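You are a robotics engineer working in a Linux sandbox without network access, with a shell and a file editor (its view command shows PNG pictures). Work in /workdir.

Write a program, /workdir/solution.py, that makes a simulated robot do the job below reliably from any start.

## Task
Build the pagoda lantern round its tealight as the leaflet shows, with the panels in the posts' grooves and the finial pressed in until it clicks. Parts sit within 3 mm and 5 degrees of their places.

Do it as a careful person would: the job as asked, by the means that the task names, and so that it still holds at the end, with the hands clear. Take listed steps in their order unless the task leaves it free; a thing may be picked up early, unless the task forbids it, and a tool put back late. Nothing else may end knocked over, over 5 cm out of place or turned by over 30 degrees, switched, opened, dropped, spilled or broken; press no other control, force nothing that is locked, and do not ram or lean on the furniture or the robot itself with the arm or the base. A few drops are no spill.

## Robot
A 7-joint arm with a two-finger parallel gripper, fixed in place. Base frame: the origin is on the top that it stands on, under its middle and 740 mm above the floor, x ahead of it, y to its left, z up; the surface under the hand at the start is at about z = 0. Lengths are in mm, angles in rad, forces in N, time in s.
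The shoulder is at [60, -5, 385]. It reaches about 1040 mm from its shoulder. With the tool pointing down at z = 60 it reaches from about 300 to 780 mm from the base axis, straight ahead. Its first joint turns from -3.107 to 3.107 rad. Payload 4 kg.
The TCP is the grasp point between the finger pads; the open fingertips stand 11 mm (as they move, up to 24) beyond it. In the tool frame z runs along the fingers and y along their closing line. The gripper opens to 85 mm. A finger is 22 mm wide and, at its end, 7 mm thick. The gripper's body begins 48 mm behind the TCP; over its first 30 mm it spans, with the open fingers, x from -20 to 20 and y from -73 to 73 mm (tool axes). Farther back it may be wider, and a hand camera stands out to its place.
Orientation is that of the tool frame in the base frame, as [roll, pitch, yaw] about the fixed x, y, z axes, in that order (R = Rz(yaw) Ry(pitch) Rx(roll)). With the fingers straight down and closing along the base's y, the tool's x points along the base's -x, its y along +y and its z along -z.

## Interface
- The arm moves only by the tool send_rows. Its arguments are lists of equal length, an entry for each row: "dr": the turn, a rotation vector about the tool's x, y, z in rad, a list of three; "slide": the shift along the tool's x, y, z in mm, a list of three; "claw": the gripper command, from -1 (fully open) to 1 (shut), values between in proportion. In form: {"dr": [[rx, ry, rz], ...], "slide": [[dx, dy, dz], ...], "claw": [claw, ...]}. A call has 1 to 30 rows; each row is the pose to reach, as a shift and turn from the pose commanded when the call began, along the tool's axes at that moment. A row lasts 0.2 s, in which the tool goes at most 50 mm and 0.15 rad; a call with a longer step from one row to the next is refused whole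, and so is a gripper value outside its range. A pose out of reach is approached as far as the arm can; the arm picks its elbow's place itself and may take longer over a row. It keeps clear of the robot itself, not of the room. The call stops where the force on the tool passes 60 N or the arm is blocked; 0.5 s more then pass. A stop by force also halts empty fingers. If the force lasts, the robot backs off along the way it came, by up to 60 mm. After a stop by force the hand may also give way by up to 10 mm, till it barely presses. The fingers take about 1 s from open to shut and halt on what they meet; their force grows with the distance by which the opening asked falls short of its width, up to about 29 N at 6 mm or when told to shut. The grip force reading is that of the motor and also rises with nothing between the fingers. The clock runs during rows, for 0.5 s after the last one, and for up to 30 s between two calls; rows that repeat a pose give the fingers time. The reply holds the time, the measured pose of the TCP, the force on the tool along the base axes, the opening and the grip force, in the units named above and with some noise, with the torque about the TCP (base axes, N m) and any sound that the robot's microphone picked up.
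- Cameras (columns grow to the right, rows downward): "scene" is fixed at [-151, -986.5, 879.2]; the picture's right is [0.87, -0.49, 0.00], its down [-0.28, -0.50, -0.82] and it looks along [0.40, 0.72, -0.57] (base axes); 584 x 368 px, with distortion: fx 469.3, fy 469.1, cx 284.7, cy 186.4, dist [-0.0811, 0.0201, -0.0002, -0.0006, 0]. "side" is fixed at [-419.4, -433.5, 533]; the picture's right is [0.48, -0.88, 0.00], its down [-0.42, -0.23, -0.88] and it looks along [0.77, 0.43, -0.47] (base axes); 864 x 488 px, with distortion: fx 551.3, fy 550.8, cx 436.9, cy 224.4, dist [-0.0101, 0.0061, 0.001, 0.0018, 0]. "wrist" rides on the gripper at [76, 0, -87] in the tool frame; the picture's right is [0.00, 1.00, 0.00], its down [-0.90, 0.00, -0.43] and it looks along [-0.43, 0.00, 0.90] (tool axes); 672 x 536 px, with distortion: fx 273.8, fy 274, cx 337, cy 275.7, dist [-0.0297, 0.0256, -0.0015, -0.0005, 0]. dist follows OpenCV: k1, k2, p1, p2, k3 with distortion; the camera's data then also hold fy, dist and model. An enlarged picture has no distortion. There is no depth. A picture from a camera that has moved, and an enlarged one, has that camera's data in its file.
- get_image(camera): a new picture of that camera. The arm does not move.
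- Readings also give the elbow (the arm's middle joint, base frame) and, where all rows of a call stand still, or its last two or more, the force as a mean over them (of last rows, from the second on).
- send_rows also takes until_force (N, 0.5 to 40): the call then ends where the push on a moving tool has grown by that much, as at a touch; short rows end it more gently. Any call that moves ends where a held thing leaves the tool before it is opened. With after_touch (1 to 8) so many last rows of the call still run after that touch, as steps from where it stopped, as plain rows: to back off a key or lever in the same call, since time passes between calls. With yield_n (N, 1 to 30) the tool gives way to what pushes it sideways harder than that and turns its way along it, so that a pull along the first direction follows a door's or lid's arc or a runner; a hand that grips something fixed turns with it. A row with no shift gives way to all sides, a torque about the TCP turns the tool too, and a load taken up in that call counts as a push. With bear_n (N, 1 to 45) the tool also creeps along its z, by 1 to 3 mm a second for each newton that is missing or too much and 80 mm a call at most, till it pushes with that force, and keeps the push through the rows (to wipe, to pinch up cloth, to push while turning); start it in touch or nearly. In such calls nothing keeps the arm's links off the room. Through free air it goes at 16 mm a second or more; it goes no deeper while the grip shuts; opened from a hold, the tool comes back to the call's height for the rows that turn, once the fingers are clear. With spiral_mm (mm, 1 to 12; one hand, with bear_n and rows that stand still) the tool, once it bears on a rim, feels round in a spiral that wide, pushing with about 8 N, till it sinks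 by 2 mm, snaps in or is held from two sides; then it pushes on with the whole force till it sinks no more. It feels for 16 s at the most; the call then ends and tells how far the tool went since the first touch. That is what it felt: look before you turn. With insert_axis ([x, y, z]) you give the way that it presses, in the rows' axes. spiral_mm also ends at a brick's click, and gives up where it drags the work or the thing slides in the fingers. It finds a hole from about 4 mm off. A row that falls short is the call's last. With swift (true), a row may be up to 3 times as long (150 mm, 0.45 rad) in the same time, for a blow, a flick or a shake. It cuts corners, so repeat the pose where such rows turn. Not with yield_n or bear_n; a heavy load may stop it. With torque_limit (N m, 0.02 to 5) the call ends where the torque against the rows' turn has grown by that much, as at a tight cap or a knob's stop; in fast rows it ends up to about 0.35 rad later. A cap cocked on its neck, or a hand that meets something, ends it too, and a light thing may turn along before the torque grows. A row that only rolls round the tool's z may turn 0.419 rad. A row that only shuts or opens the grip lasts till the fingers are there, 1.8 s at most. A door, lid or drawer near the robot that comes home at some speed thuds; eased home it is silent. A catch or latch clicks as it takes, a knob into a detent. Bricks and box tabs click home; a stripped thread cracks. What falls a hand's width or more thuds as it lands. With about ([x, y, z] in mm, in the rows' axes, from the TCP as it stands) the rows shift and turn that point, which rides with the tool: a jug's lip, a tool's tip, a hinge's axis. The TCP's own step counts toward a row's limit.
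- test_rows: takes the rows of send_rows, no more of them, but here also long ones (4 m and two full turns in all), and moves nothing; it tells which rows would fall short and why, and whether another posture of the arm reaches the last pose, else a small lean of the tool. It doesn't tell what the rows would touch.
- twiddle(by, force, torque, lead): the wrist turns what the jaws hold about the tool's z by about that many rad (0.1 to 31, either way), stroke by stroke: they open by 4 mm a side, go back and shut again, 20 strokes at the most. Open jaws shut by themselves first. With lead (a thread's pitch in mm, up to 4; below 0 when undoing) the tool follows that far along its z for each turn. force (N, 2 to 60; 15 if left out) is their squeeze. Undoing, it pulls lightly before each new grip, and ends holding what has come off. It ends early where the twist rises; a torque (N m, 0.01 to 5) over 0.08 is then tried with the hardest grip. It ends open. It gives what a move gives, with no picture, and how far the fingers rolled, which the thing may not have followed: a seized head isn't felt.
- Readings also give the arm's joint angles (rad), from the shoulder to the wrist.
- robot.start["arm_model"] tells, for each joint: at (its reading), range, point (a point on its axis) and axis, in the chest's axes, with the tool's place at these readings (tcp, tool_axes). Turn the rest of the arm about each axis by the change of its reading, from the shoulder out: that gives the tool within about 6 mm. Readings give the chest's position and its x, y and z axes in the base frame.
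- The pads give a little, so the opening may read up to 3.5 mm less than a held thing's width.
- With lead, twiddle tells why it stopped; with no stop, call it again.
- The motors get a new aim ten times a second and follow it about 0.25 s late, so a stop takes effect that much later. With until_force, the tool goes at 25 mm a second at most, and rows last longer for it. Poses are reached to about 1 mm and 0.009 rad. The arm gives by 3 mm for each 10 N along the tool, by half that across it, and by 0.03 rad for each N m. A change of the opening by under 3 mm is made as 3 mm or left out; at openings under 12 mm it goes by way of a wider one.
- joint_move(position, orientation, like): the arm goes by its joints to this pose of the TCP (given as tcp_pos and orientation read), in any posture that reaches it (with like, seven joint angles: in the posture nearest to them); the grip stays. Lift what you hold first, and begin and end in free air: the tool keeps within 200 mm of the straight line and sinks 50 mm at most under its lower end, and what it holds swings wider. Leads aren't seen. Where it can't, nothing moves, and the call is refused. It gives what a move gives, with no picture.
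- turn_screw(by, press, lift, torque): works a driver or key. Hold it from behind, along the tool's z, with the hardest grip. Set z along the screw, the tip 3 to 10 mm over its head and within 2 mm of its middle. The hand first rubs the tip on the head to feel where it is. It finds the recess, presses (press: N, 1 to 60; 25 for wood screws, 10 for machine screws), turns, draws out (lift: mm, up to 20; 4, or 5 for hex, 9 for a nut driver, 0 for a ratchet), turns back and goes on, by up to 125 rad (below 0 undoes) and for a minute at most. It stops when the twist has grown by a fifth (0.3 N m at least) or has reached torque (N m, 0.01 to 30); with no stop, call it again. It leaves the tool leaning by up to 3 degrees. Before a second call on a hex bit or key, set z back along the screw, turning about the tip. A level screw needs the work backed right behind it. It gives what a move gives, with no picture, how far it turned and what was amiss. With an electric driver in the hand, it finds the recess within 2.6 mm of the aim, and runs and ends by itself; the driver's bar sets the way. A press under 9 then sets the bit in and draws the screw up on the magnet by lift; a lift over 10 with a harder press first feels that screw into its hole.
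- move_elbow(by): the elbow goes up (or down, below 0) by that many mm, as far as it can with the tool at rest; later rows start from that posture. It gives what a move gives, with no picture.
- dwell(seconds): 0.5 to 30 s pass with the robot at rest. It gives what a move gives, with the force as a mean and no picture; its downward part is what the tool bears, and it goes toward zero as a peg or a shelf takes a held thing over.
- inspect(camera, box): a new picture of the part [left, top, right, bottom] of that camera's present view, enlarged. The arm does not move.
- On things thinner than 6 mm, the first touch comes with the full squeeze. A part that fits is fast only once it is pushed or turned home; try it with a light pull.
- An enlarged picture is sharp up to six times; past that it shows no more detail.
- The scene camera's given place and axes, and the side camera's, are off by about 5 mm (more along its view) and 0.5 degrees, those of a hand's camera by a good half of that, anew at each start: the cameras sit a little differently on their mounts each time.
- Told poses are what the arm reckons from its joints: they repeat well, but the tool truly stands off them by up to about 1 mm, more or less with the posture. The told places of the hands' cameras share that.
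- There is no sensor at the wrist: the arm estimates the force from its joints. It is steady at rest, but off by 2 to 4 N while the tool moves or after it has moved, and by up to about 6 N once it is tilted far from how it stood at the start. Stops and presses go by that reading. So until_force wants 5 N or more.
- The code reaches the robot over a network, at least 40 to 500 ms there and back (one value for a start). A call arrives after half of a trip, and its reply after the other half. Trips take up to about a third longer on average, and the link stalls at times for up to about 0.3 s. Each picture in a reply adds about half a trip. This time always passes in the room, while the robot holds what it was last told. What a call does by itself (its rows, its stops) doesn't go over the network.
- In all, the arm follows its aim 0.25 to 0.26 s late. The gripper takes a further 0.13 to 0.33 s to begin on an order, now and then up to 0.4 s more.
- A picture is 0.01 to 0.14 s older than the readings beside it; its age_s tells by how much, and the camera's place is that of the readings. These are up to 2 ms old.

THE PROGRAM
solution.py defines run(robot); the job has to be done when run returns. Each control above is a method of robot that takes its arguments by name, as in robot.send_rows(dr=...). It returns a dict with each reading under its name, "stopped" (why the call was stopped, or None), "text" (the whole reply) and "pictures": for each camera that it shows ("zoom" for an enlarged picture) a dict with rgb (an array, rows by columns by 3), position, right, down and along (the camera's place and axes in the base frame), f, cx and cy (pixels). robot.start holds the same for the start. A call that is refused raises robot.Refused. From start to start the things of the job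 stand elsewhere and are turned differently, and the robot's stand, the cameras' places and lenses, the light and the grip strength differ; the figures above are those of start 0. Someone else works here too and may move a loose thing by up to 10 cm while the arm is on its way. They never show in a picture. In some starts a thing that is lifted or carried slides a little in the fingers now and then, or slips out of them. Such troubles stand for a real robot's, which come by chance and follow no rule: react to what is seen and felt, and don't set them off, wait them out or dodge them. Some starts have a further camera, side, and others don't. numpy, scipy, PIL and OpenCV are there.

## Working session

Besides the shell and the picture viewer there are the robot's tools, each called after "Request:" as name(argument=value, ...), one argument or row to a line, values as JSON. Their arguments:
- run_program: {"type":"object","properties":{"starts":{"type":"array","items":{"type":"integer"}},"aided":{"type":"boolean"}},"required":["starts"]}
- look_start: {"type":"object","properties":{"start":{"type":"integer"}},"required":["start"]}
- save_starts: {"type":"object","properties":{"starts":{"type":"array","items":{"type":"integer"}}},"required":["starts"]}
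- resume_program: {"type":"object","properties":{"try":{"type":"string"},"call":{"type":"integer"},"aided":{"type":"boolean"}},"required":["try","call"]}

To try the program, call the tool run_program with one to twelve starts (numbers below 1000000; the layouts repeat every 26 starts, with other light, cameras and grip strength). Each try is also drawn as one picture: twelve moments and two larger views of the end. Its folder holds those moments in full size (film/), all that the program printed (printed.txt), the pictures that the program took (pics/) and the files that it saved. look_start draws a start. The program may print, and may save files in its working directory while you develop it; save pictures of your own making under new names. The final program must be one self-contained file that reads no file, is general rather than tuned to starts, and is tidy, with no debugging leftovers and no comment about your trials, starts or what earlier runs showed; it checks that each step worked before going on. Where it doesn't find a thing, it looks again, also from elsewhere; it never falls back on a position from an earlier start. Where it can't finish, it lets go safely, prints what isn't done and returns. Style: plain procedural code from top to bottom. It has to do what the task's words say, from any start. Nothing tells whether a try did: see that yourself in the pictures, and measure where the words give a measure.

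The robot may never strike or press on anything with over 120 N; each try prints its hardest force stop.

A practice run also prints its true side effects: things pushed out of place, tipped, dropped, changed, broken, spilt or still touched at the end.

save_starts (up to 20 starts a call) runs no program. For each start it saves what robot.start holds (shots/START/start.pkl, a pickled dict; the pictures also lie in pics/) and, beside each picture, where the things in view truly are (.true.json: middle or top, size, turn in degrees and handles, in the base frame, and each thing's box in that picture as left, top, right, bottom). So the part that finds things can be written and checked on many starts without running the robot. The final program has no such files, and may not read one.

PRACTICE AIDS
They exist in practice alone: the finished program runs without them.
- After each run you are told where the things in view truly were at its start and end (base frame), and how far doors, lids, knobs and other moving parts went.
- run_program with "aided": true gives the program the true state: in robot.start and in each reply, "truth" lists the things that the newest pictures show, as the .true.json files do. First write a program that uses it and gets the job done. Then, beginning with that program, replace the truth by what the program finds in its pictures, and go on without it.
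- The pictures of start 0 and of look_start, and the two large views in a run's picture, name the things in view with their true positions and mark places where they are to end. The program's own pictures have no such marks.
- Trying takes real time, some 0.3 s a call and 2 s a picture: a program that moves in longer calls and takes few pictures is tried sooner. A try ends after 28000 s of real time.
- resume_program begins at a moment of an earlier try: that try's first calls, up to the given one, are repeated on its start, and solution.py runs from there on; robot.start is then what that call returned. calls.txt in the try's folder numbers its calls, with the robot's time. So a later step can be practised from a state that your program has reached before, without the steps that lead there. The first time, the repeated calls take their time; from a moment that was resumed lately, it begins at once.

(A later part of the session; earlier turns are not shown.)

Request:
run_program(
  starts=[104,105,106,107,108,109,110,111,112,113,114,115],
)

```text
start 104: the program ran to its end; ended at 821 s after 344 calls; force stops 0; side effects: none; picture: runs/048_start104/film.png
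truly, at the start (base frame, mm): lantern plinth middle [427.0, 152.0, 12.0], turned -95.0 degrees; battery tealight middle [302.0, -365.0, 17.0], turned -46.0 degrees; grooved post middle [775.0, 287.0, 66.0], turned -135.0 degrees; fretwork panel middle [651.0, 390.0, 57.0], turned -135.0 degrees; grooved post middle [737.0, 249.0, 66.0], turned -135.0 degrees; fretwork panel middle [572.0, 310.0, 57.0], turned -135.0 degrees; grooved post middle [699.0, 211.0, 66.0], turned -135.0 degrees; fretwork panel middle [708.0, 333.0, 57.0], turned -135.0 degrees; grooved post middle [660.0, 173.0, 66.0], turned -135.0 degrees; fretwork panel middle [629.0, 254.0, 57.0], turned -135.0 degrees; large roof middle [218.0, 61.0, 27.0], turned -138.0 degrees; upper storey middle [468.0, -255.0, 25.0], turned 151.0 degrees; small roof middle [89.0, -285.0, 23.0], turned -66.0 degrees; brass finial middle [533.0, -130.0, 10.0], turned 32.0 degrees
truly, at the end (base frame, mm): lantern plinth middle [427.0, 152.0, 12.0], turned -95.0 degrees; battery tealight middle [426.0, 152.0, 35.0], turned 39.0 degrees; grooved post middle [379.0, 112.0, 66.0], turned 85.0 degrees; fretwork panel middle [383.0, 156.0, 73.0], turned 85.0 degrees; grooved post middle [387.0, 200.0, 66.0], turned 85.0 degrees; fretwork panel middle [430.0, 197.0, 73.0], turned 175.0 degrees; grooved post middle [474.0, 192.0, 66.0], turned 175.0 degrees; fretwork panel middle [422.0, 109.0, 73.0], turned 175.0 degrees; grooved post middle [466.0, 105.0, 66.0], turned 175.0 degrees; fretwork panel middle [470.0, 148.0, 73.0], turned -95.0 degrees; large roof middle [425.0, 153.0, 144.0], turned 175.0 degrees; upper storey middle [425.0, 152.0, 187.0], turned 175.0 degrees; small roof middle [425.0, 152.0, 228.0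], turned -96.0 degrees; brass finial middle [425.0, 152.0, 264.0], turned 120.0 degrees
The lantern is built and the finial clicked.

start 105: the program ran to its end; ended at 888 s after 392 calls; force stops 0; side effects: none; picture: runs/048_start105/film.png
truly, at the start (base frame, mm): lantern plinth middle [183.0, 224.0, 12.0], turned -3.0 degrees; battery tealight middle [311.0, -95.0, 17.0], turned 92.0 degrees; grooved post middle [295.0, 551.0, 66.0], turned -90.0 degrees; fretwork panel middle [135.0, 536.0, 57.0], turned -90.0 degrees; grooved post middle [295.0, 497.0, 66.0], turned -90.0 degrees; fretwork panel middle [135.0, 424.0, 57.0], turned -90.0 degrees; grooved post middle [295.0, 443.0, 66.0], turned -90.0 degrees; fretwork panel middle [215.0, 536.0, 57.0], turned -90.0 degrees; grooved post middle [295.0, 389.0, 66.0], turned -90.0 degrees; fretwork panel middle [215.0, 424.0, 57.0], turned -90.0 degrees; large roof middle [345.0, -306.0, 27.0], turned -178.0 degrees; upper storey middle [241.0, -97.0, 25.0], turned -57.0 degrees; small roof middle [73.0, -261.0, 23.0], turned -121.0 degrees; brass finial middle [251.0, 25.0, 10.0], turned -128.0 degrees
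truly, at the end (base frame, mm): lantern plinth middle [183.0, 224.0, 12.0], turned -3.0 degrees; battery tealight middle [182.0, 225.0, 35.0], turned 178.0 degrees; grooved post middle [229.0, 266.0, 66.0], turned -92.0 degrees; fretwork panel middle [227.0, 222.0, 73.0], turned -93.0 degrees; grooved post middle [136.0, 183.0, 66.0], turned 86.0 degrees; fretwork panel middle [138.0, 228.0, 73.0], turned -93.0 degrees; grooved post middle [224.0, 178.0, 66.0], turned -93.0 degrees; fretwork panel middle [185.0, 268.0, 73.0], turned 177.0 degrees; grooved post middle [141.0, 271.0, 66.0], turned -93.0 degrees; fretwork panel middle [181.0, 180.0, 73.0], turned 177.0 degrees; large roof middle [183.0, 225.0, 144.0], turned -93.0 degrees; upper storey middle [182.0, 224.0, 187.0], turned 87.0 degrees; small roof middle [182.0, 225.0, 228.0], turned 87.0 degrees; brass finial middle [182.0, 225.0, 264.0], turned -62.0 degrees
The lantern is built and the finial clicked.

start 106: the program ran to its end; ended at 856 s after 366 calls; force stops 0; side effects: none; picture: runs/048_start106/film.png
truly, at the start (base frame, mm): lantern plinth middle [348.0, 153.0, 12.0], turned -79.0 degrees; battery tealight middle [165.0, -152.0, 17.0], turned 157.0 degrees; grooved post middle [704.0, 287.0, 66.0], turned -135.0 degrees; fretwork panel middle [581.0, 390.0, 57.0], turned -135.0 degrees; grooved post middle [666.0, 249.0, 66.0], turned -135.0 degrees; fretwork panel middle [501.0, 310.0, 57.0], turned -135.0 degrees; grooved post middle [628.0, 211.0, 66.0], turned -135.0 degrees; fretwork panel middle [637.0, 333.0, 57.0], turned -135.0 degrees; grooved post middle [590.0, 173.0, 66.0], turned -135.0 degrees; fretwork panel middle [558.0, 254.0, 57.0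], turned -135.0 degrees; large roof middle [426.0, -51.0, 27.0], turned 50.0 degrees; upper storey middle [208.0, -428.0, 25.0], turned -38.0 degrees; small roof middle [4.0, -290.0, 23.0], turned -13.0 degrees; brass finial middle [178.0, -368.0, 10.0], turned 174.0 degrees; leaflet middle [784.0, 152.0, 133.0], turned -144.0 degrees
truly, at the end (base frame, mm): lantern plinth middle [348.0, 153.0, 12.0], turned -79.0 degrees; battery tealight middle [349.0, 153.0, 35.0], turned -124.0 degrees; grooved post middle [383.0, 205.0, 66.0], turned 101.0 degrees; fretwork panel middle [392.0, 161.0, 73.0], turned -79.0 degrees; grooved post middle [400.0, 118.0, 66.0], turned 102.0 degrees; fretwork panel middle [358.0, 109.0, 73.0], turned -169.0 degrees; grooved post middle [314.0, 101.0, 66.0], turned 101.0 degrees; fretwork panel middle [305.0, 144.0, 73.0], turned -79.0 degrees; grooved post middle [297.0, 187.0, 66.0], turned 101.0 degrees; fretwork panel middle [340.0, 196.0, 73.0], turned -169.0 degrees; large roof middle [348.0, 152.0, 144.0], turned 101.0 degrees; upper storey middle [348.0, 152.0, 187.0], turned 11.0 degrees; small roof middle [348.0, 152.0, 228.0], turned 11.0 degrees; brass finial middle [348.0, 152.0, 264.0], turned -94.0 degrees
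The lantern is built and the finial clicked.

start 107: the program ran to its end; ended at 792 s after 348 calls; force stops 0; side effects: none; picture: runs/048_start107/film.png
truly, at the start (base frame, mm): lantern plinth middle [428.0, 20.0, 12.0], turned 180.0 degrees; battery tealight middle [133.0, -457.0, 17.0], turned -46.0 degrees; grooved post middle [704.0, 216.0, 66.0], turned -135.0 degrees; fretwork panel middle [581.0, 319.0, 57.0], turned -135.0 degrees; grooved post middle [666.0, 178.0, 66.0], turned -135.0 degrees; fretwork panel middle [501.0, 240.0, 57.0], turned -135.0 degrees; grooved post middle [628.0, 140.0, 66.0], turned -135.0 degrees; fretwork panel middle [637.0, 262.0, 57.0], turned -135.0 degrees; grooved post middle [590.0, 102.0, 66.0], turned -135.0 degrees; fretwork panel middle [558.0, 183.0, 57.0], turned -135.0 degrees; large roof middle [152.0, -187.0, 27.0], turned -131.0 degrees; upper storey middle [361.0, -139.0, 25.0], turned -124.0 degrees; small roof middle [37.0, -332.0, 23.0], turned -38.0 degrees; brass finial middle [206.0, -277.0, 10.0], turned 39.0 degrees
truly, at the end (base frame, mm): lantern plinth middle [428.0, 20.0, 12.0], turned 180.0 degrees; battery tealight middle [429.0, 21.0, 35.0], turned 21.0 degrees; grooved post middle [473.0, 64.0, 66.0], turned -179.0 degrees; fretwork panel middle [429.0, 65.0, 73.0], turned 180.0 degrees; grooved post middle [473.0, -24.0, 66.0], turned 180.0 degrees; fretwork panel middle [473.0, 20.0, 73.0], turned -90.0 degrees; grooved post middle [385.0, 64.0, 66.0], turned 180.0 degrees; fretwork panel middle [429.0, -24.0, 73.0], turned -180.0 degrees; grooved post middle [385.0, -24.0, 66.0], turned 180.0 degrees; fretwork panel middle [384.0, 21.0, 73.0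], turned -90.0 degrees; large roof middle [429.0, 20.0, 144.0], turned -91.0 degrees; upper storey middle [429.0, 20.0, 187.0], turned -91.0 degrees; small roof middle [429.0, 20.0, 228.0], turned 89.0 degrees; brass finial middle [429.0, 20.0, 264.0], turned -48.0 degrees
The lantern is built and the finial clicked.

start 108: the program ran to its end; ended at 944 s after 397 calls; force stops 0; side effects: none; picture: runs/048_start108/film.png
truly, at the start (base frame, mm): lantern plinth middle [327.0, 166.0, 12.0], turned -65.0 degrees; battery tealight middle [521.0, 95.0, 17.0], turned -8.0 degrees; grooved post middle [345.0, 651.0, 66.0], turned -90.0 degrees; fretwork panel middle [185.0, 636.0, 57.0], turned -90.0 degrees; grooved post middle [345.0, 597.0, 66.0], turned -90.0 degrees; fretwork panel middle [185.0, 524.0, 57.0], turned -90.0 degrees; grooved post middle [345.0, 543.0, 66.0], turned -90.0 degrees; fretwork panel middle [265.0, 636.0, 57.0], turned -90.0 degrees; grooved post middle [345.0, 489.0, 66.0], turned -90.0 degrees; fretwork panel middle [265.0, 524.0, 57.0], turned -90.0 degrees; large roof middle [223.0, -38.0, 27.0], turned -97.0 degrees; upper storey middle [378.0, -273.0, 25.0], turned 156.0 degrees; small roof middle [172.0, -236.0, 23.0], turned -105.0 degrees; brass finial middle [410.0, -165.0, 10.0], turned -43.0 degrees; leaflet middle [486.0, 591.0, 133.0], turned -89.0 degrees
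truly, at the end (base frame, mm): lantern plinth middle [327.0, 166.0, 12.0], turned -65.0 degrees; battery tealight middle [327.0, 166.0, 35.0], turned -6.0 degrees; grooved post middle [305.0, 107.0, 66.0], turned 114.0 degrees; fretwork panel middle [367.0, 185.0, 73.0], turned -65.0 degrees; grooved post middle [385.0, 145.0, 66.0], turned 115.0 degrees; fretwork panel middle [309.0, 206.0, 73.0], turned -155.0 degrees; grooved post middle [348.0, 225.0, 66.0], turned 115.0 degrees; fretwork panel middle [287.0, 148.0, 73.0], turned -66.0 degrees; grooved post middle [269.0, 188.0, 66.0], turned 115.0 degrees; fretwork panel middle [346.0, 126.0, 73.0], turned -155.0 degrees; large roof middle [327.0, 166.0, 144.0], turned -66.0 degrees; upper storey middle [327.0, 166.0, 187.0], turned 115.0 degrees; small roof middle [327.0, 166.0, 228.0], turned 24.0 degrees; brass finial middle [327.0, 166.0, 264.0], turned -104.0 degrees
The lantern is built and the finial clicked.

start 109: the program ran to its end; ended at 1003 s after 424 calls; force stops 0; side effects: none; picture: runs/048_start109/film.png
truly, at the start (base frame, mm): lantern plinth middle [396.0, 25.0, 12.0], turned 116.0 degrees; battery tealight middle [180.0, 54.0, 17.0], turned -168.0 degrees; grooved post middle [570.0, -351.0, 66.0], turned 135.0 degrees; fretwork panel middle [672.0, -227.0, 57.0], turned 135.0 degrees; grooved post middle [532.0, -313.0, 66.0], turned 135.0 degrees; fretwork panel middle [593.0, -148.0, 57.0], turned 135.0 degrees; grooved post middle [494.0, -274.0, 66.0], turned 135.0 degrees; fretwork panel middle [616.0, -284.0, 57.0], turned 135.0 degrees; grooved post middle [455.0, -236.0, 66.0], turned 135.0 degrees; fretwork panel middle [537.0, -204.0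, 57.0], turned 135.0 degrees; large roof middle [231.0, 231.0, 27.0], turned 127.0 degrees; upper storey middle [29.0, -158.0, 25.0], turned -114.0 degrees; small roof middle [23.0, 331.0, 23.0], turned -25.0 degrees; brass finial middle [280.0, 102.0, 10.0], turned 128.0 degrees
truly, at the end (base frame, mm): lantern plinth middle [396.0, 25.0, 12.0], turned 116.0 degrees; battery tealight middle [395.0, 25.0, 35.0], turned 173.0 degrees; grooved post middle [417.0, 84.0, 66.0], turned -154.0 degrees; fretwork panel middle [357.0, 7.0, 73.0], turned 116.0 degrees; grooved post middle [455.0, 5.0, 66.0], turned -154.0 degrees; fretwork panel middle [377.0, 65.0, 73.0], turned -154.0 degrees; grooved post middle [337.0, 46.0, 66.0], turned -154.0 degrees; fretwork panel middle [415.0, -14.0, 73.0], turned -154.0 degrees; grooved post middle [376.0, -34.0, 66.0], turned -155.0 degrees; fretwork panel middle [435.0, 45.0, 73.0], turned 116.0 degrees; large roof middle [396.0, 26.0, 144.0], turned -154.0 degrees; small roof middle [396.0, 27.0, 228.0], turned -64.0 degrees; brass finial middle [396.0, 27.0, 264.0], turned -80.0 degrees
The lantern is built and the finial clicked.

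start 110: the program ran to its end; ended at 1298 s after 627 calls; force stops 0; side effects: none; picture: runs/048_start110/film.png
truly, at the start (base frame, mm): lantern plinth middle [348.0, 103.0, 12.0], turned 5.0 degrees; battery tealight middle [394.0, -322.0, 17.0], turned -29.0 degrees; grooved post middle [704.0, 216.0, 66.0], turned -135.0 degrees; fretwork panel middle [581.0, 319.0, 57.0], turned -135.0 degrees; grooved post middle [666.0, 178.0, 66.0], turned -135.0 degrees; fretwork panel middle [501.0, 240.0, 57.0], turned -135.0 degrees; grooved post middle [628.0, 140.0, 66.0], turned -135.0 degrees; fretwork panel middle [637.0, 262.0, 57.0], turned -135.0 degrees; grooved post middle [590.0, 102.0, 66.0], turned -135.0 degrees; fretwork panel middle [558.0, 183.0, 57.0], turned -135.0 degrees; large roof middle [125.0, -218.0, 27.0], turned -127.0 degrees; upper storey middle [251.0, -50.0, 25.0], turned -121.0 degrees; small roof middle [29.0, -402.0, 23.0], turned 55.0 degrees; brass finial middle [243.0, -337.0, 10.0], turned 7.0 degrees
truly, at the end (base frame, mm): lantern plinth middle [348.0, 103.0, 12.0], turned 5.0 degrees; battery tealight middle [348.0, 104.0, 35.0], turned 44.0 degrees; grooved post middle [301.0, 143.0, 66.0], turned -85.0 degrees; fretwork panel middle [344.0, 147.0, 73.0], turned -175.0 degrees; grooved post middle [388.0, 151.0, 66.0], turned -84.0 degrees; fretwork panel middle [352.0, 59.0, 73.0], turned -175.0 degrees; grooved post middle [309.0, 55.0, 66.0], turned -85.0 degrees; fretwork panel middle [392.0, 107.0, 73.0], turned -85.0 degrees; grooved post middle [396.0, 64.0, 66.0], turned -175.0 degrees; fretwork panel middle [305.0, 98.0, 73.0], turned -85.0 degrees; large roof middle [349.0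, 103.0, 144.0], turned -84.0 degrees; upper storey middle [349.0, 103.0, 187.0], turned -84.0 degrees; small roof middle [349.0, 103.0, 228.0], turned -84.0 degrees; brass finial middle [349.0, 103.0, 264.0], turned 170.0 degrees
The lantern is built and the finial clicked.

start 111: the program ran to its end; ended at 951 s after 360 calls; force stops 0; side effects: none; picture: runs/048_start111/film.png
truly, at the start (base frame, mm): lantern plinth middle [320.0, 136.0, 12.0], turned -164.0 degrees; battery tealight middle [537.0, -82.0, 17.0], turned 12.0 degrees; grooved post middle [345.0, 451.0, 66.0], turned -90.0 degrees; fretwork panel middle [185.0, 436.0, 57.0], turned -90.0 degrees; grooved post middle [345.0, 397.0, 66.0], turned -90.0 degrees; fretwork panel middle [185.0, 324.0, 57.0], turned -90.0 degrees; grooved post middle [345.0, 343.0, 66.0], turned -90.0 degrees; fretwork panel middle [265.0, 436.0, 57.0], turned -90.0 degrees; grooved post middle [345.0, 289.0, 66.0], turned -90.0 degrees; fretwork panel middle [265.0, 324.0, 57.0], turned -90.0 degrees; large roof middle [138.0, -227.0, 27.0], turned -53.0 degrees; upper storey middle [329.0, -170.0, 25.0], turned 64.0 degrees; small roof middle [414.0, -445.0, 23.0], turned -105.0 degrees; brass finial middle [432.0, -93.0, 10.0], turned 16.0 degrees; leaflet middle [551.0, 366.0, 133.0], turned -92.0 degrees
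truly, at the end (base frame, mm): lantern plinth middle [320.0, 136.0, 12.0], turned -164.0 degrees; battery tealight middle [321.0, 136.0, 35.0], turned -85.0 degrees; grooved post middle [350.0, 191.0, 66.0], turned -74.0 degrees; fretwork panel middle [363.0, 149.0, 73.0], turned -74.0 degrees; grooved post middle [375.0, 106.0, 66.0], turned -74.0 degrees; fretwork panel middle [333.0, 93.0, 73.0], turned -164.0 degrees; grooved post middle [266.0, 166.0, 66.0], turned -164.0 degrees; fretwork panel middle [277.0, 124.0, 73.0], turned -74.0 degrees; grooved post middle [290.0, 81.0, 66.0], turned -164.0 degrees; fretwork panel middle [308.0, 178.0, 73.0], turned -164.0 degrees; large roof middle [321.0, 136.0, 144.0], turned 16.0 degrees; upper storey middle [321.0, 137.0, 187.0], turned -164.0 degrees; small roof middle [321.0, 137.0, 228.0], turned -164.0 degrees; brass finial middle [321.0, 137.0, 264.0], turned 90.0 degrees; leaflet middle [551.0, 366.0, 133.0], turned -92.0 degrees
The lantern is built and the finial clicked.

start 112: the program ran to its end; ended at 824 s after 364 calls; force stops 0; side effects: none; picture: runs/048_start112/film.png
truly, at the start (base frame, mm): lantern plinth middle [448.0, 142.0, 12.0], turned 130.0 degrees; battery tealight middle [300.0, -233.0, 17.0], turned -52.0 degrees; grooved post middle [704.0, 287.0, 66.0], turned -135.0 degrees; fretwork panel middle [581.0, 390.0, 57.0], turned -135.0 degrees; grooved post middle [666.0, 249.0, 66.0], turned -135.0 degrees; fretwork panel middle [501.0, 310.0, 57.0], turned -135.0 degrees; grooved post middle [628.0, 211.0, 66.0], turned -135.0 degrees; fretwork panel middle [637.0, 333.0, 57.0], turned -135.0 degrees; grooved post middle [590.0, 173.0, 66.0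], turned -135.0 degrees; fretwork panel middle [558.0, 254.0, 57.0], turned -135.0 degrees; large roof middle [337.0, -58.0, 27.0], turned -49.0 degrees; upper storey middle [184.0, -133.0, 25.0], turned 60.0 degrees; small roof middle [49.0, -315.0, 23.0], turned -110.0 degrees; brass finial middle [250.0, 50.0, 10.0], turned -123.0 degrees; leaflet middle [734.0, 65.0, 133.0], turned -120.0 degrees
truly, at the end (base frame, mm): lantern plinth middle [448.0, 142.0, 12.0], turned 130.0 degrees; battery tealight middle [448.0, 142.0, 35.0], turned -12.0 degrees; grooved post middle [443.0, 80.0, 66.0], turned 131.0 degrees; fretwork panel middle [482.0, 170.0, 73.0], turned 130.0 degrees; grooved post middle [511.0, 137.0, 66.0], turned 130.0 degrees; fretwork panel middle [477.0, 108.0, 73.0], turned -140.0 degrees; grooved post middle [386.0, 146.0, 66.0], turned 130.0 degrees; fretwork panel middle [415.0, 113.0, 73.0], turned 131.0 degrees; grooved post middle [453.0, 204.0, 66.0], turned 131.0 degrees; fretwork panel middle [420.0, 175.0, 73.0], turned -139.0 degrees; large roof middle [448.0, 142.0, 144.0], turned 131.0 degrees; upper storey middle [447.0, 142.0, 187.0], turned 131.0 degrees; small roof middle [448.0, 142.0, 228.0], turned -49.0 degrees; brass finial middle [448.0, 142.0, 264.0], turned -56.0 degrees
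The lantern is built and the finial clicked.

start 113: the program ran to its end; ended at 928 s after 395 calls; force stops 0; side effects: none; picture: runs/048_start113/film.png
truly, at the start (base frame, mm): lantern plinth middle [358.0, 143.0, 12.0], turned -80.0 degrees; battery tealight middle [301.0, -401.0, 17.0], turned 24.0 degrees; grooved post middle [704.0, 216.0, 66.0], turned -135.0 degrees; fretwork panel middle [581.0, 319.0, 57.0], turned -135.0 degrees; grooved post middle [666.0, 178.0, 66.0], turned -135.0 degrees; fretwork panel middle [501.0, 240.0, 57.0], turned -135.0 degrees; grooved post middle [628.0, 140.0, 66.0], turned -135.0 degrees; fretwork panel middle [637.0, 262.0, 57.0], turned -135.0 degrees; grooved post middle [590.0, 102.0, 66.0], turned -135.0 degrees; fretwork panel middle [558.0, 183.0, 57.0], turned -135.0 degrees; large roof middle [471.0, -169.0, 27.0], turned 150.0 degrees; upper storey middle [251.0, -120.0, 25.0], turned -51.0 degrees; small roof middle [20.0, -250.0, 23.0], turned -113.0 degrees; brass finial middle [350.0, -238.0, 10.0], turned -20.0 degrees; leaflet middle [831.0, 75.0, 133.0], turned -140.0 degrees
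truly, at the end (base frame, mm): lantern plinth middle [358.0, 143.0, 12.0], turned -80.0 degrees; battery tealight middle [358.0, 143.0, 35.0], turned 106.0 degrees; grooved post middle [394.0, 194.0, 66.0], turned -170.0 degrees; fretwork panel middle [365.0, 100.0, 73.0], turned -170.0 degrees; grooved post middle [409.0, 107.0, 66.0], turned -170.0 degrees; fretwork panel middle [350.0, 186.0, 73.0], turned -171.0 degrees; grooved post middle [307.0, 178.0, 66.0], turned 100.0 degrees; fretwork panel middle [314.0, 135.0, 73.0], turned -80.0 degrees; grooved post middle [322.0, 92.0, 66.0], turned 100.0 degrees; fretwork panel middle [401.0, 151.0, 73.0], turned -80.0 degrees; large roof middle [358.0, 144.0, 144.0], turned -170.0 degrees; upper storey middle [359.0, 144.0, 187.0], turned 9.0 degrees; small roof middle [359.0, 143.0, 228.0], turned 10.0 degrees; brass finial middle [359.0, 143.0, 264.0], turned 83.0 degrees
The lantern is built and the finial clicked.

start 114: the program ran to its end; ended at 829 s after 365 calls; force stops 0; side effects: none; picture: runs/048_start114/film.png
truly, at the start (base frame, mm): lantern plinth middle [460.0, 69.0, 12.0], turned 47.0 degrees; battery tealight middle [271.0, -426.0, 17.0], turned 100.0 degrees; grooved post middle [704.0, 216.0, 66.0], turned -135.0 degrees; fretwork panel middle [581.0, 319.0, 57.0], turned -135.0 degrees; grooved post middle [666.0, 178.0, 66.0], turned -135.0 degrees; fretwork panel middle [501.0, 240.0, 57.0], turned -135.0 degrees; grooved post middle [628.0, 140.0, 66.0], turned -135.0 degrees; fretwork panel middle [637.0, 262.0, 57.0], turned -135.0 degrees; grooved post middle [590.0, 102.0, 66.0], turned -135.0 degrees; fretwork panel middle [558.0, 183.0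, 57.0], turned -135.0 degrees; large roof middle [144.0, -202.0, 27.0], turned -133.0 degrees; upper storey middle [280.0, -326.0, 25.0], turned 50.0 degrees; small roof middle [32.0, -320.0, 23.0], turned -145.0 degrees; brass finial middle [210.0, -21.0, 10.0], turned 73.0 degrees; leaflet middle [837.0, 26.0, 133.0], turned -150.0 degrees
truly, at the end (base frame, mm): lantern plinth middle [460.0, 69.0, 12.0], turned 47.0 degrees; battery tealight middle [460.0, 69.0, 35.0], turned 170.0 degrees; grooved post middle [458.0, 131.0, 66.0], turned -133.0 degrees; fretwork panel middle [493.0, 39.0, 73.0], turned -133.0 degrees; grooved post middle [463.0, 7.0, 66.0], turned 138.0 degrees; fretwork panel middle [428.0, 99.0, 73.0], turned -133.0 degrees; grooved post middle [523.0, 72.0, 66.0], turned -133.0 degrees; fretwork panel middle [430.0, 37.0, 73.0], turned 137.0 degrees; grooved post middle [398.0, 67.0, 66.0], turned -133.0 degrees; fretwork panel middle [491.0, 101.0, 73.0], turned 138.0 degrees; large roof middle [460.0, 68.0, 144.0], turned -42.0 degrees; upper storey middle [460.0, 68.0, 187.0], turned 138.0 degrees; small roof middle [460.0, 68.0, 228.0], turned -42.0 degrees; brass finial middle [460.0, 68.0, 264.0], turned -102.0 degrees
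The lantern is built and the finial clicked.

start 115: the program ran to its end; ended at 1109 s after 469 calls; force stops 0; side effects: none; picture: runs/048_start115/film.png
truly, at the start (base frame, mm): lantern plinth middle [39.0, 294.0, 12.0], turned 49.0 degrees; battery tealight middle [258.0, 230.0, 17.0], turned 2.0 degrees; grooved post middle [245.0, 601.0, 66.0], turned -90.0 degrees; fretwork panel middle [85.0, 586.0, 57.0], turned -90.0 degrees; grooved post middle [245.0, 547.0, 66.0], turned -90.0 degrees; fretwork panel middle [85.0, 474.0, 57.0], turned -90.0 degrees; grooved post middle [245.0, 493.0, 66.0], turned -90.0 degrees; fretwork panel middle [165.0, 586.0, 57.0], turned -90.0 degrees; grooved post middle [245.0, 439.0, 66.0], turned -90.0 degrees; fretwork panel middle [165.0, 474.0, 57.0], turned -90.0 degrees; large roof middle [408.0, 87.0, 27.0], turned -93.0 degrees; upper storey middle [159.0, 107.0, 25.0], turned -177.0 degrees; small roof middle [65.0, -270.0, 23.0], turned -112.0 degrees; brass finial middle [243.0, 186.0, 10.0], turned 142.0 degrees; leaflet middle [490.0, 423.0, 133.0], turned -92.0 degrees
truly, at the end (base frame, mm): lantern plinth middle [34.0, 330.0, 12.0], turned 50.0 degrees; battery tealight middle [33.0, 330.0, 35.0], turned 52.0 degrees; grooved post middle [28.0, 392.0, 66.0], turned -40.0 degrees; fretwork panel middle [0.0, 359.0, 73.0], turned -130.0 degrees; grooved post middle [-28.0, 325.0, 66.0], turned -130.0 degrees; fretwork panel middle [62.0, 364.0, 73.0], turned -41.0 degrees; grooved post middle [96.0, 336.0, 66.0], turned -40.0 degrees; fretwork panel middle [5.0, 296.0, 73.0], turned -40.0 degrees; grooved post middle [39.0, 268.0, 66.0], turned -40.0 degrees;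 fretwork panel middle [68.0, 302.0, 73.0], turned -130.0 degrees; large roof middle [33.0, 330.0, 144.0], turned -40.0 degrees; upper storey middle [33.0, 330.0, 187.0], turned -129.0 degrees; small roof middle [32.0, 330.0, 228.0], turned 51.0 degrees; brass finial middle [32.0, 330.0, 264.0], turned 19.0 degrees; leaflet middle [490.0, 423.0, 133.0], turned -92.0 degrees
The lantern is built and the finial clicked.
```

```bash
cd /workdir; awk '$1>=120 && $1<=262' runs/048_start110/joints.txt | tr -s ' ' | awk '{k=$0; sub(/^[0-9]+ /,"",k); if (k!=p) print; p=k}' | cut -c1-110 | head -135
```

```text
120 send_rows [ 400. -328. 67.] [-0.91 1.03 -0.24 1.43 -2.91 -0.98 2.94] 48.4 0.1
121 send_rows [ 393. -321. 33.] [-1.05 1.15 -0.52 1.45 -2.58 -0.99 2.7 ] 48.4 0.1
122 send_rows [ 393. -321. 33.] [-1.05 1.15 -0.52 1.45 -2.58 -0.99 2.7 ] 37.7 11.1
123 send_rows [ 393. -321. 33.] [-1.05 1.15 -0.52 1.45 -2.58 -0.99 2.7 ] 37.7 11.0
124 send_rows [ 393. -321. 49.] [-1.09 1.14 -0.59 1.45 -2.53 -1.04 2.66] 37.7 10.3
125 send_rows [345. 102. 187.] [-0.38 0.61 -1. 2.26 -2.31 -0.71 2.4 ] 37.7 10.7
126 move_elbow [346. 102. 187.] [-0. 0.43 -0.45 2.26 -2.77 -0.52 2.89] 37.7 10.5
127 send_rows [346. 103. 78.] [ 0.04 0.88 -0.49 2.05 -2.49 -0.68 2.62] 37.7 11.1
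129 send_rows [347. 103. 78.] [ 0.03 0.88 -0.5 2.04 -2.5 -0.7 2.63] 37.7 11.2
130 send_rows [347. 103. 61.] [ 0.05 0.92 -0.47 2.04 -2.46 -0.65 2.6 ] 37.7 10.6
131 send_rows [346. 103. 51.] [ 0.06 0.94 -0.45 2.04 -2.44 -0.63 2.58] 37.7 10.4
132 send_rows [346. 103. 51.] [ 0.06 0.94 -0.45 2.04 -2.44 -0.63 2.58] 47.6 0.0
133 send_rows [356. 108. 85.] [ 0.02 0.88 -0.53 2.01 -2.49 -0.74 2.62] 47.6 0.0
135 send_rows [356. 108. 85.] [ 0.02 0.88 -0.53 2.01 -2.49 -0.74 2.62] 25.5 0.0
136 send_rows [594. 106. 159.] [-0.22 1.14 -1.04 1.29 -2.17 -1.38 3.06] 25.5 0.1
137 move_elbow [594. 106. 159.] [-0.22 1.14 -1.04 1.29 -2.17 -1.37 3.06] 25.5 0.1
138 move_elbow [594. 106. 159.] [-0.22 1.14 -1.04 1.29 -2.17 -1.37 3.06] 25.5 0.0
140 send_rows [594. 106. 159.] [-0.23 1.16 -1.07 1.3 -2.14 -1.38 3.05] 25.5 0.0
141 send_rows [591. 102. 124.] [-0.23 1.2 -1.04 1.32 -2.1 -1.33 3.04] 25.5 0.1
142 send_rows [591. 102. 124.] [-0.23 1.2 -1.04 1.33 -2.1 -1.33 3.04] 15.9 28.6
143 send_rows [591. 102. 124.] [-0.23 1.2 -1.04 1.32 -2.1 -1.33 3.04] 15.9 29.2
144 send_rows [590. 103. 154.] [-0.24 1.16 -1.07 1.31 -2.14 -1.38 3.06] 15.9 28.7
145 send_rows [378. 62. 266.] [-0.74 0.66 -1.4 2.08 -2.38 -1.08 2.2 ] 15.9 27.9
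146 move_elbow [378. 62. 266.] [-0.4 0.32 -0.73 2.09 -2.85 -0.83 2.73] 15.9 29.0
147 move_elbow [378. 62. 266.] [-0.16 0.26 -0.42 2.09 -2.99 -0.81 2.88] 15.9 28.6
148 send_rows [378. 62. 156.] [-0.27 0.66 -0.64 2.09 -2.6 -0.72 2.5 ] 15.9 29.3
149 move_elbow [378. 62. 156.] [-0.11 0.6 -0.4 2.09 -2.81 -0.66 2.72] 15.9 28.8
151 send_rows [398. 64. 156.] [-0.13 0.64 -0.43 2.02 -2.77 -0.71 2.68] 15.9 28.8
152 send_rows [398. 64. 145.] [-0.2 0.69 -0.54 2.03 -2.64 -0.71 2.56] 15.9 28.7
153 send_rows [398. 64. 124.] [-0.18 0.74 -0.51 2.04 -2.6 -0.66 2.52] 15.9 29.2
154 send_rows [398. 64. 124.] [-0.18 0.74 -0.51 2.04 -2.6 -0.66 2.52] 26.4 0.1
155 send_rows [403. 64. 159.] [-0.26 0.69 -0.63 2. -2.61 -0.78 2.52] 26.4 0.0
158 send_rows [671. 182. 171.] [-0.08 1.52 -1.77 0.94 -1.5 -1.79 3.06] 26.4 0.0
159 move_elbow [671. 182. 171.] [-0.08 1.49 -1.71 0.94 -1.55 -1.76 3.06] 26.4 0.1
160 move_elbow [671. 182. 171.] [-0.08 1.49 -1.71 0.94 -1.55 -1.76 3.06] 26.4 0.0
161 send_rows [671. 182. 171.] [-0.08 1.49 -1.71 0.94 -1.55 -1.76 3.06] 26.4 0.0
162 send_rows [671. 182. 170.] [-0.08 1.49 -1.71 0.93 -1.57 -1.76 2.87] 26.4 0.0
163 move_elbow [671. 181. 170.] [-0. 1.16 -0.83 0.94 -2.38 -1.34 3.06] 26.4 0.2
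164 move_elbow [671. 181. 170.] [-0. 1.16 -0.84 0.94 -2.38 -1.34 3.06] 26.4 0.1
165 send_rows [670. 173. 159.] [-0.01 1.14 -0.64 0.91 -2.68 -1.27 1.89] 26.4 0.0
166 move_elbow [670. 173. 159.] [ 0.07 1.09 -0.4 0.92 -2.9 -1.24 2. ] 26.4 0.0
168 send_rows [670. 174. 158.] [ 0.08 1.1 -0.4 0.91 -2.89 -1.24 1.99] 26.4 0.0
169 send_rows [667. 177. 124.] [ 0. 1.18 -0.61 0.94 -2.67 -1.21 1.87] 26.4 0.1
170 send_rows [667. 177. 124.] [ 0. 1.18 -0.61 0.94 -2.67 -1.21 1.87] 15.9 28.4
171 send_rows [667. 177. 124.] [ 0. 1.18 -0.61 0.94 -2.67 -1.21 1.87] 15.9 29.0
172 send_rows [667. 177. 154.] [ 0. 1.14 -0.63 0.93 -2.67 -1.26 1.87] 15.9 28.6
173 send_rows [370. 151. 266.] [-0.28 0.46 -1. 2.02 -2.65 -0.92 2.26] 15.9 28.7
174 move_elbow [369. 151. 266.] [-0.1 0.36 -0.72 2.03 -2.82 -0.86 2.44] 15.9 29.5
175 move_elbow [370. 151. 266.] [ 0.02 0.33 -0.55 2.03 -2.91 -0.84 2.54] 15.9 28.9
176 send_rows [371. 150. 156.] [-0.01 0.68 -0.6 2.04 -2.66 -0.71 2.34] 15.9 28.9
177 move_elbow [371. 150. 156.] [ 0.19 0.61 -0.3 2.04 -2.94 -0.65 2.62] 15.9 29.2
179 send_rows [391. 151. 156.] [ 0.14 0.64 -0.35 1.98 -2.9 -0.7 2.6 ] 15.9 29.3
180 send_rows [391. 152. 145.] [ 0.06 0.69 -0.47 1.98 -2.76 -0.7 2.46] 15.9 28.4
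181 send_rows [390. 151. 124.] [ 0.04 0.75 -0.5 1.99 -2.67 -0.66 2.38] 15.9 28.8
182 send_rows [390. 151. 124.] [ 0.04 0.75 -0.5 1.99 -2.67 -0.66 2.38] 26.4 0.1
183 send_rows [396. 151. 160.] [-0. 0.69 -0.57 1.95 -2.71 -0.77 2.42] 26.4 0.1
186 send_rows [687. 214. 173.] [-0. 1.48 -1.68 0.83 -1.57 -1.72 3.06] 26.4 0.1
187 move_elbow [687. 214. 173.] [-0. 1.48 -1.68 0.83 -1.57 -1.72 3.06] 26.4 0.0
188 move_elbow [687. 214. 173.] [-0. 1.48 -1.68 0.83 -1.57 -1.72 3.06] 26.4 0.1
189 send_rows [687. 214. 173.] [-0. 1.48 -1.68 0.83 -1.57 -1.72 3.06] 26.4 0.0
190 send_rows [688. 214. 173.] [-0.01 1.47 -1.67 0.83 -1.58 -1.71 2.94] 26.4 0.1
191 move_elbow [688. 214. 173.] [ 0.04 1.24 -1. 0.83 -2.2 -1.41 3.05] 26.4 0.0
192 move_elbow [688. 214. 173.] [ 0.04 1.24 -1. 0.83 -2.2 -1.41 3.05] 26.4 0.1
193 send_rows [705. 216. 157.] [ 0.1 1.24 -0.8 0.74 -2.38 -1.36 1.74] 26.4 0.1
194 move_elbow [704. 216. 158.] [ 0.28 1.13 -0.14 0.76 -3.01 -1.25 1.98] 26.4 0.1
196 send_rows [703. 218. 157.] [ 0.29 1.12 -0.13 0.78 -3. -1.23 1.96] 26.4 0.0
197 send_rows [704. 217. 123.] [ 0.2 1.2 -0.43 0.78 -2.7 -1.22 1.83] 26.4 0.0
198 send_rows [704. 217. 123.] [ 0.2 1.2 -0.43 0.78 -2.7 -1.22 1.83] 15.9 28.7
199 send_rows [704. 217. 123.] [ 0.2 1.2 -0.43 0.78 -2.7 -1.22 1.83] 15.9 28.5
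200 send_rows [704. 217. 153.] [ 0.18 1.18 -0.51 0.76 -2.64 -1.28 1.82] 15.9 28.5
201 send_rows [318. 164. 266.] [-0.29 0.4 -1.1 2.13 -2.68 -0.88 2.15] 15.9 28.6
202 move_elbow [318. 165. 266.] [-0.01 0.27 -0.7 2.13 -2.9 -0.81 2.41] 15.9 29.0
203 move_elbow [318. 165. 266.] [-0.01 0.27 -0.7 2.13 -2.9 -0.81 2.41] 15.9 28.7
204 send_rows [281. 141. 156.] [ 0.26 0.47 -0.41 2.42 -2.56 -0.34 2.06] 15.9 28.5
206 send_rows [301. 143. 156.] [ 0.24 0.48 -0.39 2.38 -2.58 -0.36 2.11] 15.9 29.0
207 send_rows [301. 143. 145.] [ 0.28 0.52 -0.34 2.39 -2.53 -0.31 2.07] 15.9 28.7
208 send_rows [300. 143. 124.] [ 0.36 0.57 -0.23 2.41 -2.45 -0.2 2. ] 15.9 29.0
209 send_rows [300. 143. 124.] [ 0.36 0.57 -0.23 2.41 -2.45 -0.2 2. ] 26.4 0.0
210 send_rows [300. 143. 159.] [ 0.2 0.48 -0.44 2.38 -2.55 -0.36 2.09] 26.4 0.0
212 send_rows [300. 143. 159.] [ 0.2 0.48 -0.44 2.38 -2.55 -0.36 2.09] 26.4 0.2
213 send_rows [638. 149. 174.] [-0.22 1.25 -1.28 1.2 -1.97 -1.43 3.05] 26.4 0.1
214 move_elbow [638. 149. 174.] [-0.22 1.25 -1.28 1.2 -1.97 -1.43 3.05] 26.4 0.1
215 move_elbow [638. 149. 174.] [-0.22 1.25 -1.28 1.2 -1.97 -1.43 3.05] 26.4 0.2
216 send_rows [637. 148. 166.] [-0.11 1.5 -1.7 1. -1.58 -1.87 3.06] 26.4 0.0
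217 move_elbow [637. 148. 166.] [-0.11 1.5 -1.7 1. -1.57 -1.87 3.06] 26.4 0.0
218 move_elbow [637. 148. 166.] [-0.11 1.5 -1.7 1. -1.57 -1.87 3.06] 26.4 0.1
220 send_rows [636. 147. 165.] [-0.1 1.5 -1.7 0.98 -1.58 -1.88 3.06] 26.4 0.0
221 send_rows [634. 144. 151.] [-0.09 1.52 -1.66 0.96 -1.58 -1.88 3.06] 26.4 0.1
222 send_rows [634. 144. 151.] [-0.09 1.52 -1.66 0.96 -1.58 -1.88 3.06] 0.0 21.8
223 send_rows [634. 144. 151.] [-0.09 1.52 -1.66 0.96 -1.58 -1.88 3.06] 26.1 0.0
224 send_rows [634. 144. 152.] [-0.08 1.52 -1.66 0.94 -1.58 -1.89 3.06] 26.1 0.1
226 send_rows [637. 129. 159.] [-0.3 1.52 -1.7 1.02 -1.82 -1.7 1.6 ] 26.1 0.1
227 move_elbow [637. 130. 160.] [-0.05 1.05 -0.37 1.03 -3.05 -1.24 2.15] 26.1 0.1
229 send_rows [636. 132. 160.] [-0.04 1.06 -0.37 1.02 -3.03 -1.25 2.14] 26.1 0.0
230 send_rows [630. 139. 123.] [-0.15 1.17 -0.7 1.06 -2.7 -1.21 1.95] 26.1 0.0
231 send_rows [630. 139. 123.] [-0.15 1.18 -0.7 1.05 -2.7 -1.23 1.95] 15.9 28.9
232 send_rows [630. 139. 123.] [-0.15 1.18 -0.7 1.05 -2.7 -1.23 1.95] 15.9 28.6
233 send_rows [629. 139. 153.] [-0.15 1.14 -0.72 1.04 -2.71 -1.28 1.94] 15.9 28.6
234 send_rows [292. 54. 264.] [-0.64 0.51 -1.13 2.1 -2.75 -1.11 2.5 ] 15.9 28.8
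235 move_elbow [292. 54. 264.] [-0.38 0.35 -0.72 2.11 -2.96 -1.04 2.78] 15.9 28.9
236 move_elbow [292. 54. 264.] [-0.2 0.3 -0.48 2.12 -3.04 -1.03 2.89] 15.9 28.3
237 send_rows [292. 54. 155.] [-0.3 0.66 -0.69 2.24 -2.63 -0.73 2.46] 15.9 28.7
238 move_elbow [292. 54. 155.] [-0.14 0.59 -0.45 2.24 -2.82 -0.67 2.68] 15.9 28.5
240 send_rows [312. 55. 156.] [-0.18 0.62 -0.5 2.18 -2.78 -0.72 2.66] 15.9 28.8
241 send_rows [312. 56. 144.] [-0.26 0.69 -0.61 2.18 -2.65 -0.72 2.53] 15.9 29.3
242 send_rows [312. 56. 123.] [-0.23 0.74 -0.57 2.19 -2.6 -0.66 2.48] 15.9 28.8
243 send_rows [312. 55. 123.] [-0.23 0.74 -0.57 2.19 -2.6 -0.66 2.48] 26.4 0.1
244 send_rows [322. 56. 158.] [-0.31 0.69 -0.7 2.14 -2.64 -0.8 2.49] 26.4 0.1
246 send_rows [322. 56. 158.] [-0.31 0.69 -0.7 2.14 -2.64 -0.8 2.49] 13.3 0.0
247 send_rows [584. 324. 139.] [ 0.32 1.21 -0.75 0.89 -2.44 -1.4 3.03] 13.3 0.1
248 move_elbow [585. 324. 139.] [ 0.33 1.19 -0.69 0.89 -2.48 -1.38 3.05] 13.3 0.1
249 move_elbow [585. 324. 139.] [ 0.33 1.2 -0.69 0.89 -2.48 -1.38 3.05] 13.3 0.1
251 send_rows [585. 322. 140.] [ 0.33 1.19 -0.69 0.89 -2.48 -1.38 3.05] 13.3 0.0
252 send_rows [581. 319. 106.] [ 0.3 1.25 -0.77 0.93 -2.38 -1.35 2.99] 13.3 0.0
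253 send_rows [581. 319. 106.] [ 0.3 1.25 -0.77 0.93 -2.38 -1.35 2.99] 2.9 24.1
254 send_rows [581. 319. 106.] [ 0.3 1.25 -0.77 0.93 -2.38 -1.35 2.99] 2.9 23.8
255 send_rows [581. 319. 136.] [ 0.3 1.21 -0.78 0.92 -2.39 -1.4 3. ] 2.9 23.3
256 send_rows [327. 182. 252.] [-0.12 0.5 -0.91 2. -2.77 -0.97 2.26] 2.9 23.8
257 move_elbow [327. 182. 252.] [ 0.09 0.41 -0.59 2. -2.96 -0.92 2.46] 2.9 23.3
258 move_elbow [327. 182. 252.] [ 0.21 0.38 -0.42 2.01 -3.04 -0.92 2.55] 2.9 24.4
260 send_rows [345. 147. 253.] [-0.03 0.42 -0.6 2. -2.94 -0.94 2.56] 2.9 24.0
261 send_rows [346. 147. 227.] [-0.13 0.52 -0.76 2.03 -2.78 -0.89 2.4 ] 2.9 23.6
262 send_rows [345. 147. 125.] [ 0.02 0.73 -0.57 2.12 -2.57 -0.61 2.23] 2.9 24.0
```

```bash
cd /workdir; awk -F'[[ ]' '$2>=118 && $2<=330' runs/048_start110/log.txt | grep -v "examine\|confirm\|fallen \|lined\|post top" | cut -c1-260 | head -70
```

```text
[119 254 34] take tealight [ 394.2  -321.91    0.47    0.      0.01    0.  ] moved [-0.38 -0.33 -0.19] 0.84 true None
[123 263 34] gap 37.7 11.0 [0.36 0.21 0.04]
[128 274 35] held tealight [-0.11  0.01 -0.01] [-0.08  0.13 -0.  ] 0.76 [0.76 0.74 0.27 0.33 0.76]
[128 274 35] base plinth [348.03 103.33   0.39   0.03  -0.04   5.43] [0.05 0.06 0.32] 0.97
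[131 284 35]   lowered [0.09 0.13 0.08] [-0.22 -0.05  0.02] True [0.7, -0.8, 2.3]
[134 288 36] placed tealight [ 0.16 -0.03  0.1  -0.09 -0.13 -0.02] 0.81 true None
[134 288 36] plan post cost 5.55 pick [ 14. 586. 124.  -4.   7.  33.] place [ 11. 344. 157.   1.   8.  -5.]
[134 288 36] plan post cost 5.49 pick [ 11. 541. 124.  -4.   7.  33.] place [ 11. 344. 157.   1.   8.  -5.]
[134 288 37] plan post cost 5.9 pick [ 19. 679. 124.  -0.  -0.  27.] place [ 25. 361. 157.   0.   0. -19.]
[134 288 37] plan post cost 5.5 pick [ 16. 633. 124.  -4.   7.  29.] place [ 11. 344. 157.   1.   8.  -5.]
[139 298 37] take post [590.07 101.6    7.6   -0.12  -0.51  44.99] moved [ 0.31  0.   -0.52] 0.92 true None
[143 307 37] gap 15.9 29.2 [ 0.23  0.33 -0.09]
[150 320 38] held post [0.37 0.08 0.28] [-0.26 -0.13 -0.  ] 0.93 [0.93 0.72 0.66 0.61 0.71]
[150 320 39] base plinth [348.26 103.45  -0.08  -0.06  -0.07   5.44] [ 0.25  0.1  -0.46] 0.99
[153 330 39]   lowered [-0.65 -0.33 -0.22] [-0.07  0.17 -0.01] True [-1.0, 0.2, 2.2]
[156 334 39] placed post [-0.59 -0.42 -0.4   0.   -0.15 -0.06] 0.86 true None
[156 334 39] plan post cost 5.74 pick [ 14. 586. 124.  -4.   7.  33.] place [ 25. 363. 156.   3.   8. -19.]
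[156 334 39] plan post cost 5.94 pick [ 19. 679. 124.  -0.  -0.  27.] place [ 25. 361. 156.  -0.   0. -19.]
[156 334 40] plan post cost 5.7 pick [ 16. 633. 124.  -4.   7.  29.] place [ 25. 363. 156.   3.   8. -19.]
[158 337 40] REPLY send_rows None {'out of reach, approached as far as the arm can': 'row 13 (row 13: joint 7 at its end (1 is at the shoulder); short by 4.0 mm and 0.035 rad)'}
[160 343 40] NO ROUTE to pick [ 17. 637. 171.  -1.   2.  28.]
[160 343 40] plan post cost 6.32 pick [ 16. 632. 124.   7.   4. -61.] place [ 25. 363. 156.   3.   7. -19.]
[167 356 40] take post [666.02 178.05   7.67  -0.48  -0.    44.87] moved [-0.52  0.21 -0.51] 0.9 true None
[171 364 40] gap 15.9 29.0 [ 0.47 -0.03 -0.25]
[178 378 41] held post [0.46 0.01 0.17] [-0.02 -0.01  0.  ] 0.94 [0.94 0.74 0.75 0.6  0.94]
[178 378 41] base plinth [348.49 103.18   0.2    0.04  -0.06   5.42] [ 0.2  -0.28  0.28] 0.98
[181 387 42]   lowered [-0.18  0.91 -0.41] [ 0.24 -0.11  0.05] True [-0.9, 0.5, 1.3]
[184 392 42] placed post [-0.25  0.24 -0.63 -0.41  0.04  0.02] 0.91 true None
[184 392 42] plan post cost 9.26 pick [ 14. 585. 125.   0.   0.  33.] place [ 31. 280. 156.   0.   0. -25.]
[184 392 42] plan post cost 9.05 pick [ 19. 679. 124.  -0.  -0.  27.] place [ 31. 280. 156.   0.   0. -25.]
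[186 394 42] REPLY send_rows None {'out of reach, approached as far as the arm can': 'row 12 (row 12: joint 7 at its end (1 is at the shoulder); short by 17.0 mm and 0.035 rad)'}
[188 400 42] NO ROUTE to pick [ 19. 662. 173.   0.   0.  24.]
[188 400 42] plan post cost 9.85 pick [ 19. 679. 124.   0.  -0. -63.] place [ 31. 280. 156.   0.  -0. -25.]
[195 412 43] take post [704.59 215.71   7.16  -0.88   0.01  45.04] moved [-0.07 -0.37 -0.62] 0.94 true None
[199 421 43] gap 15.9 28.5 [ 0.3  -0.04  0.31]
[205 433 44] held post [ 0.09 -0.07  0.23] [-0.01 -0.56 -0.01] 0.89 [0.89 0.87 0.59 0.5  0.88]
[205 433 44] base plinth [348.28 103.35   0.26  -0.02  -0.1    5.44] [-0.19  0.18  0.05] 0.95
[208 443 44]   lowered [ 0.18  0.19 -0.38] [ 0.01 -0.25 -0.03] True [0.0, 0.2, 1.4]
[211 448 44] placed post [-0.06  0.68 -0.34  0.21  0.09  0.12] 0.95 true None
[211 448 44] plan post cost 10.27 pick [ 14. 588. 124.  -9.  13.  33.] place [ 12. 258. 156.   2.  16.  -7.]
[216 456 44] REPLY send_rows None {'out of reach, approached as far as the arm can': 'row 3 (row 3: joint 7 at its end (1 is at the shoulder); short by 6.0 mm and 0.122 rad)'}
[219 459 45] take post [628.81 140.42   7.73  -0.05  -0.83  44.89] moved [ 0.88 -0.43 -0.64] 0.95 true None
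[220 459 45] REPLY send_rows None {'out of reach, approached as far as the arm can': 'row 1 (row 1: joint 7 at its end (1 is at the shoulder); short by 5.0 mm and 0.105 rad)'}
[221 461 45] REPLY send_rows None {'out of reach, approached as far as the arm can': 'row 4 (row 4: joint 7 at its end (1 is at the shoulder); short by 4.0 mm and 0.017 rad)'}
[222 464 45] gap 0.0 21.8 [ -3.31   1.25 -27.29]
[222 464 45] TAKE FAILED None [ -3.31   1.25 -27.29]
[224 466 45] REPLY send_rows None {'out of reach, approached as far as the arm can': 'row 1 (row 1: joint 7 at its end (1 is at the shoulder); short by 5.0 mm and 0.017 rad)'}
[224 467 45] plan post cost 10.96 pick [ 13. 586. 123.  14.   8. -58.] place [ 12. 258. 156.   2.  16.  -7.]
[228 476 45] take post [627.72 140.15   7.23  -0.76   0.    45.32] moved [-0.97  0.57 -0.49] 0.96 true None
[232 485 45] gap 15.9 28.6 [ 0.18 -0.36  0.06]
[239 498 46] held post [-0.04 -0.01  0.54] [ 0.15 -0.15 -0.07] 0.96 [0.96 0.75 0.73 0.65 0.99]
[239 498 46] base plinth [348.68 103.25   0.2   -0.01  -0.08   5.33] [ 0.39 -0.13 -0.06] 0.96
[242 508 46]   lowered [-0.02  0.56 -0.34] [ 0.11  0.   -0.08] True [-0.5, 1.0, 1.4]
[245 512 46] placed post [-0.17  0.93 -0.85 -0.51  0.03 -0.57] 0.95 true None
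[245 512 46] plan panel cost 5.6 pick [ 24. 635. 106.  -3.   7.  20.] place [ 27. 322. 253.   3.   7. -22.]
[245 512 46] plan panel cost 5.44 pick [ 32. 612. 105.  -2.   8.  13.] place [ 27. 322. 253.   3.   7. -22.]
[245 512 47] plan panel cost 5.62 pick [ 20. 532. 105.  -3.   7.  25.] place [ 27. 322. 253.   3.   7. -22.]
[245 512 47] plan panel cost 5.51 pick [ 29. 503. 105.  -2.   8.  16.] place [ 27. 322. 253.   3.   7. -22.]
[250 522 47] take panel [579.33 317.65   6.95   0.08   0.05  44.9 ] moved [-1.72 -0.93  0.63] 0.93 true None
[254 531 47] gap 2.9 23.8 [-0.11  0.22 -0.03]
[259 540 48] held panel [-0.97 -0.04  1.1 ] [-0.06  0.29 -0.14] 0.9 [0.9  0.9  0.74 0.72 0.9 ]
[259 540 48] base plinth [348.88 103.7    0.83   0.    -0.04   5.47] [0.24 0.43 0.63] 0.96
[263 556 49]   lowered [-0.09 -0.08 -0.69] [-0.16 -0.13 -0.08] True [0.3, 1.2, 1.3]
[266 560 49] placed panel [ 0.26 -0.02 -0.07  0.06  0.02 -0.1 ] 0.99 true None
[266 560 49] plan panel cost 6.74 pick [ 24. 635. 106.  -3.   7.  20.] place [ 11. 301. 254.   1.   8.  -6.]
[266 560 49] plan panel cost 6.77 pick [ 20. 532. 105.  -3.   7.  25.] place [ 11. 301. 254.   1.   8.  -6.]
[266 560 49] plan panel cost 6.65 pick [ 29. 503. 105.  -2.   8.  16.] place [ 11. 301. 254.   1.   8.  -6.]
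[271 568 49] take panel [499.85 238.23   6.87   0.09   0.47  44.86] moved [-1.92 -0.88  0.78] 0.97 true None
[275 577 49] gap 2.9 23.7 [ 0.    0.17 -0.14]
[280 587 50] held panel [-0.54  0.04  1.21] [-0.02  0.56 -0.12] 0.86 [0.86 0.75 0.59 0.66 0.89]
```

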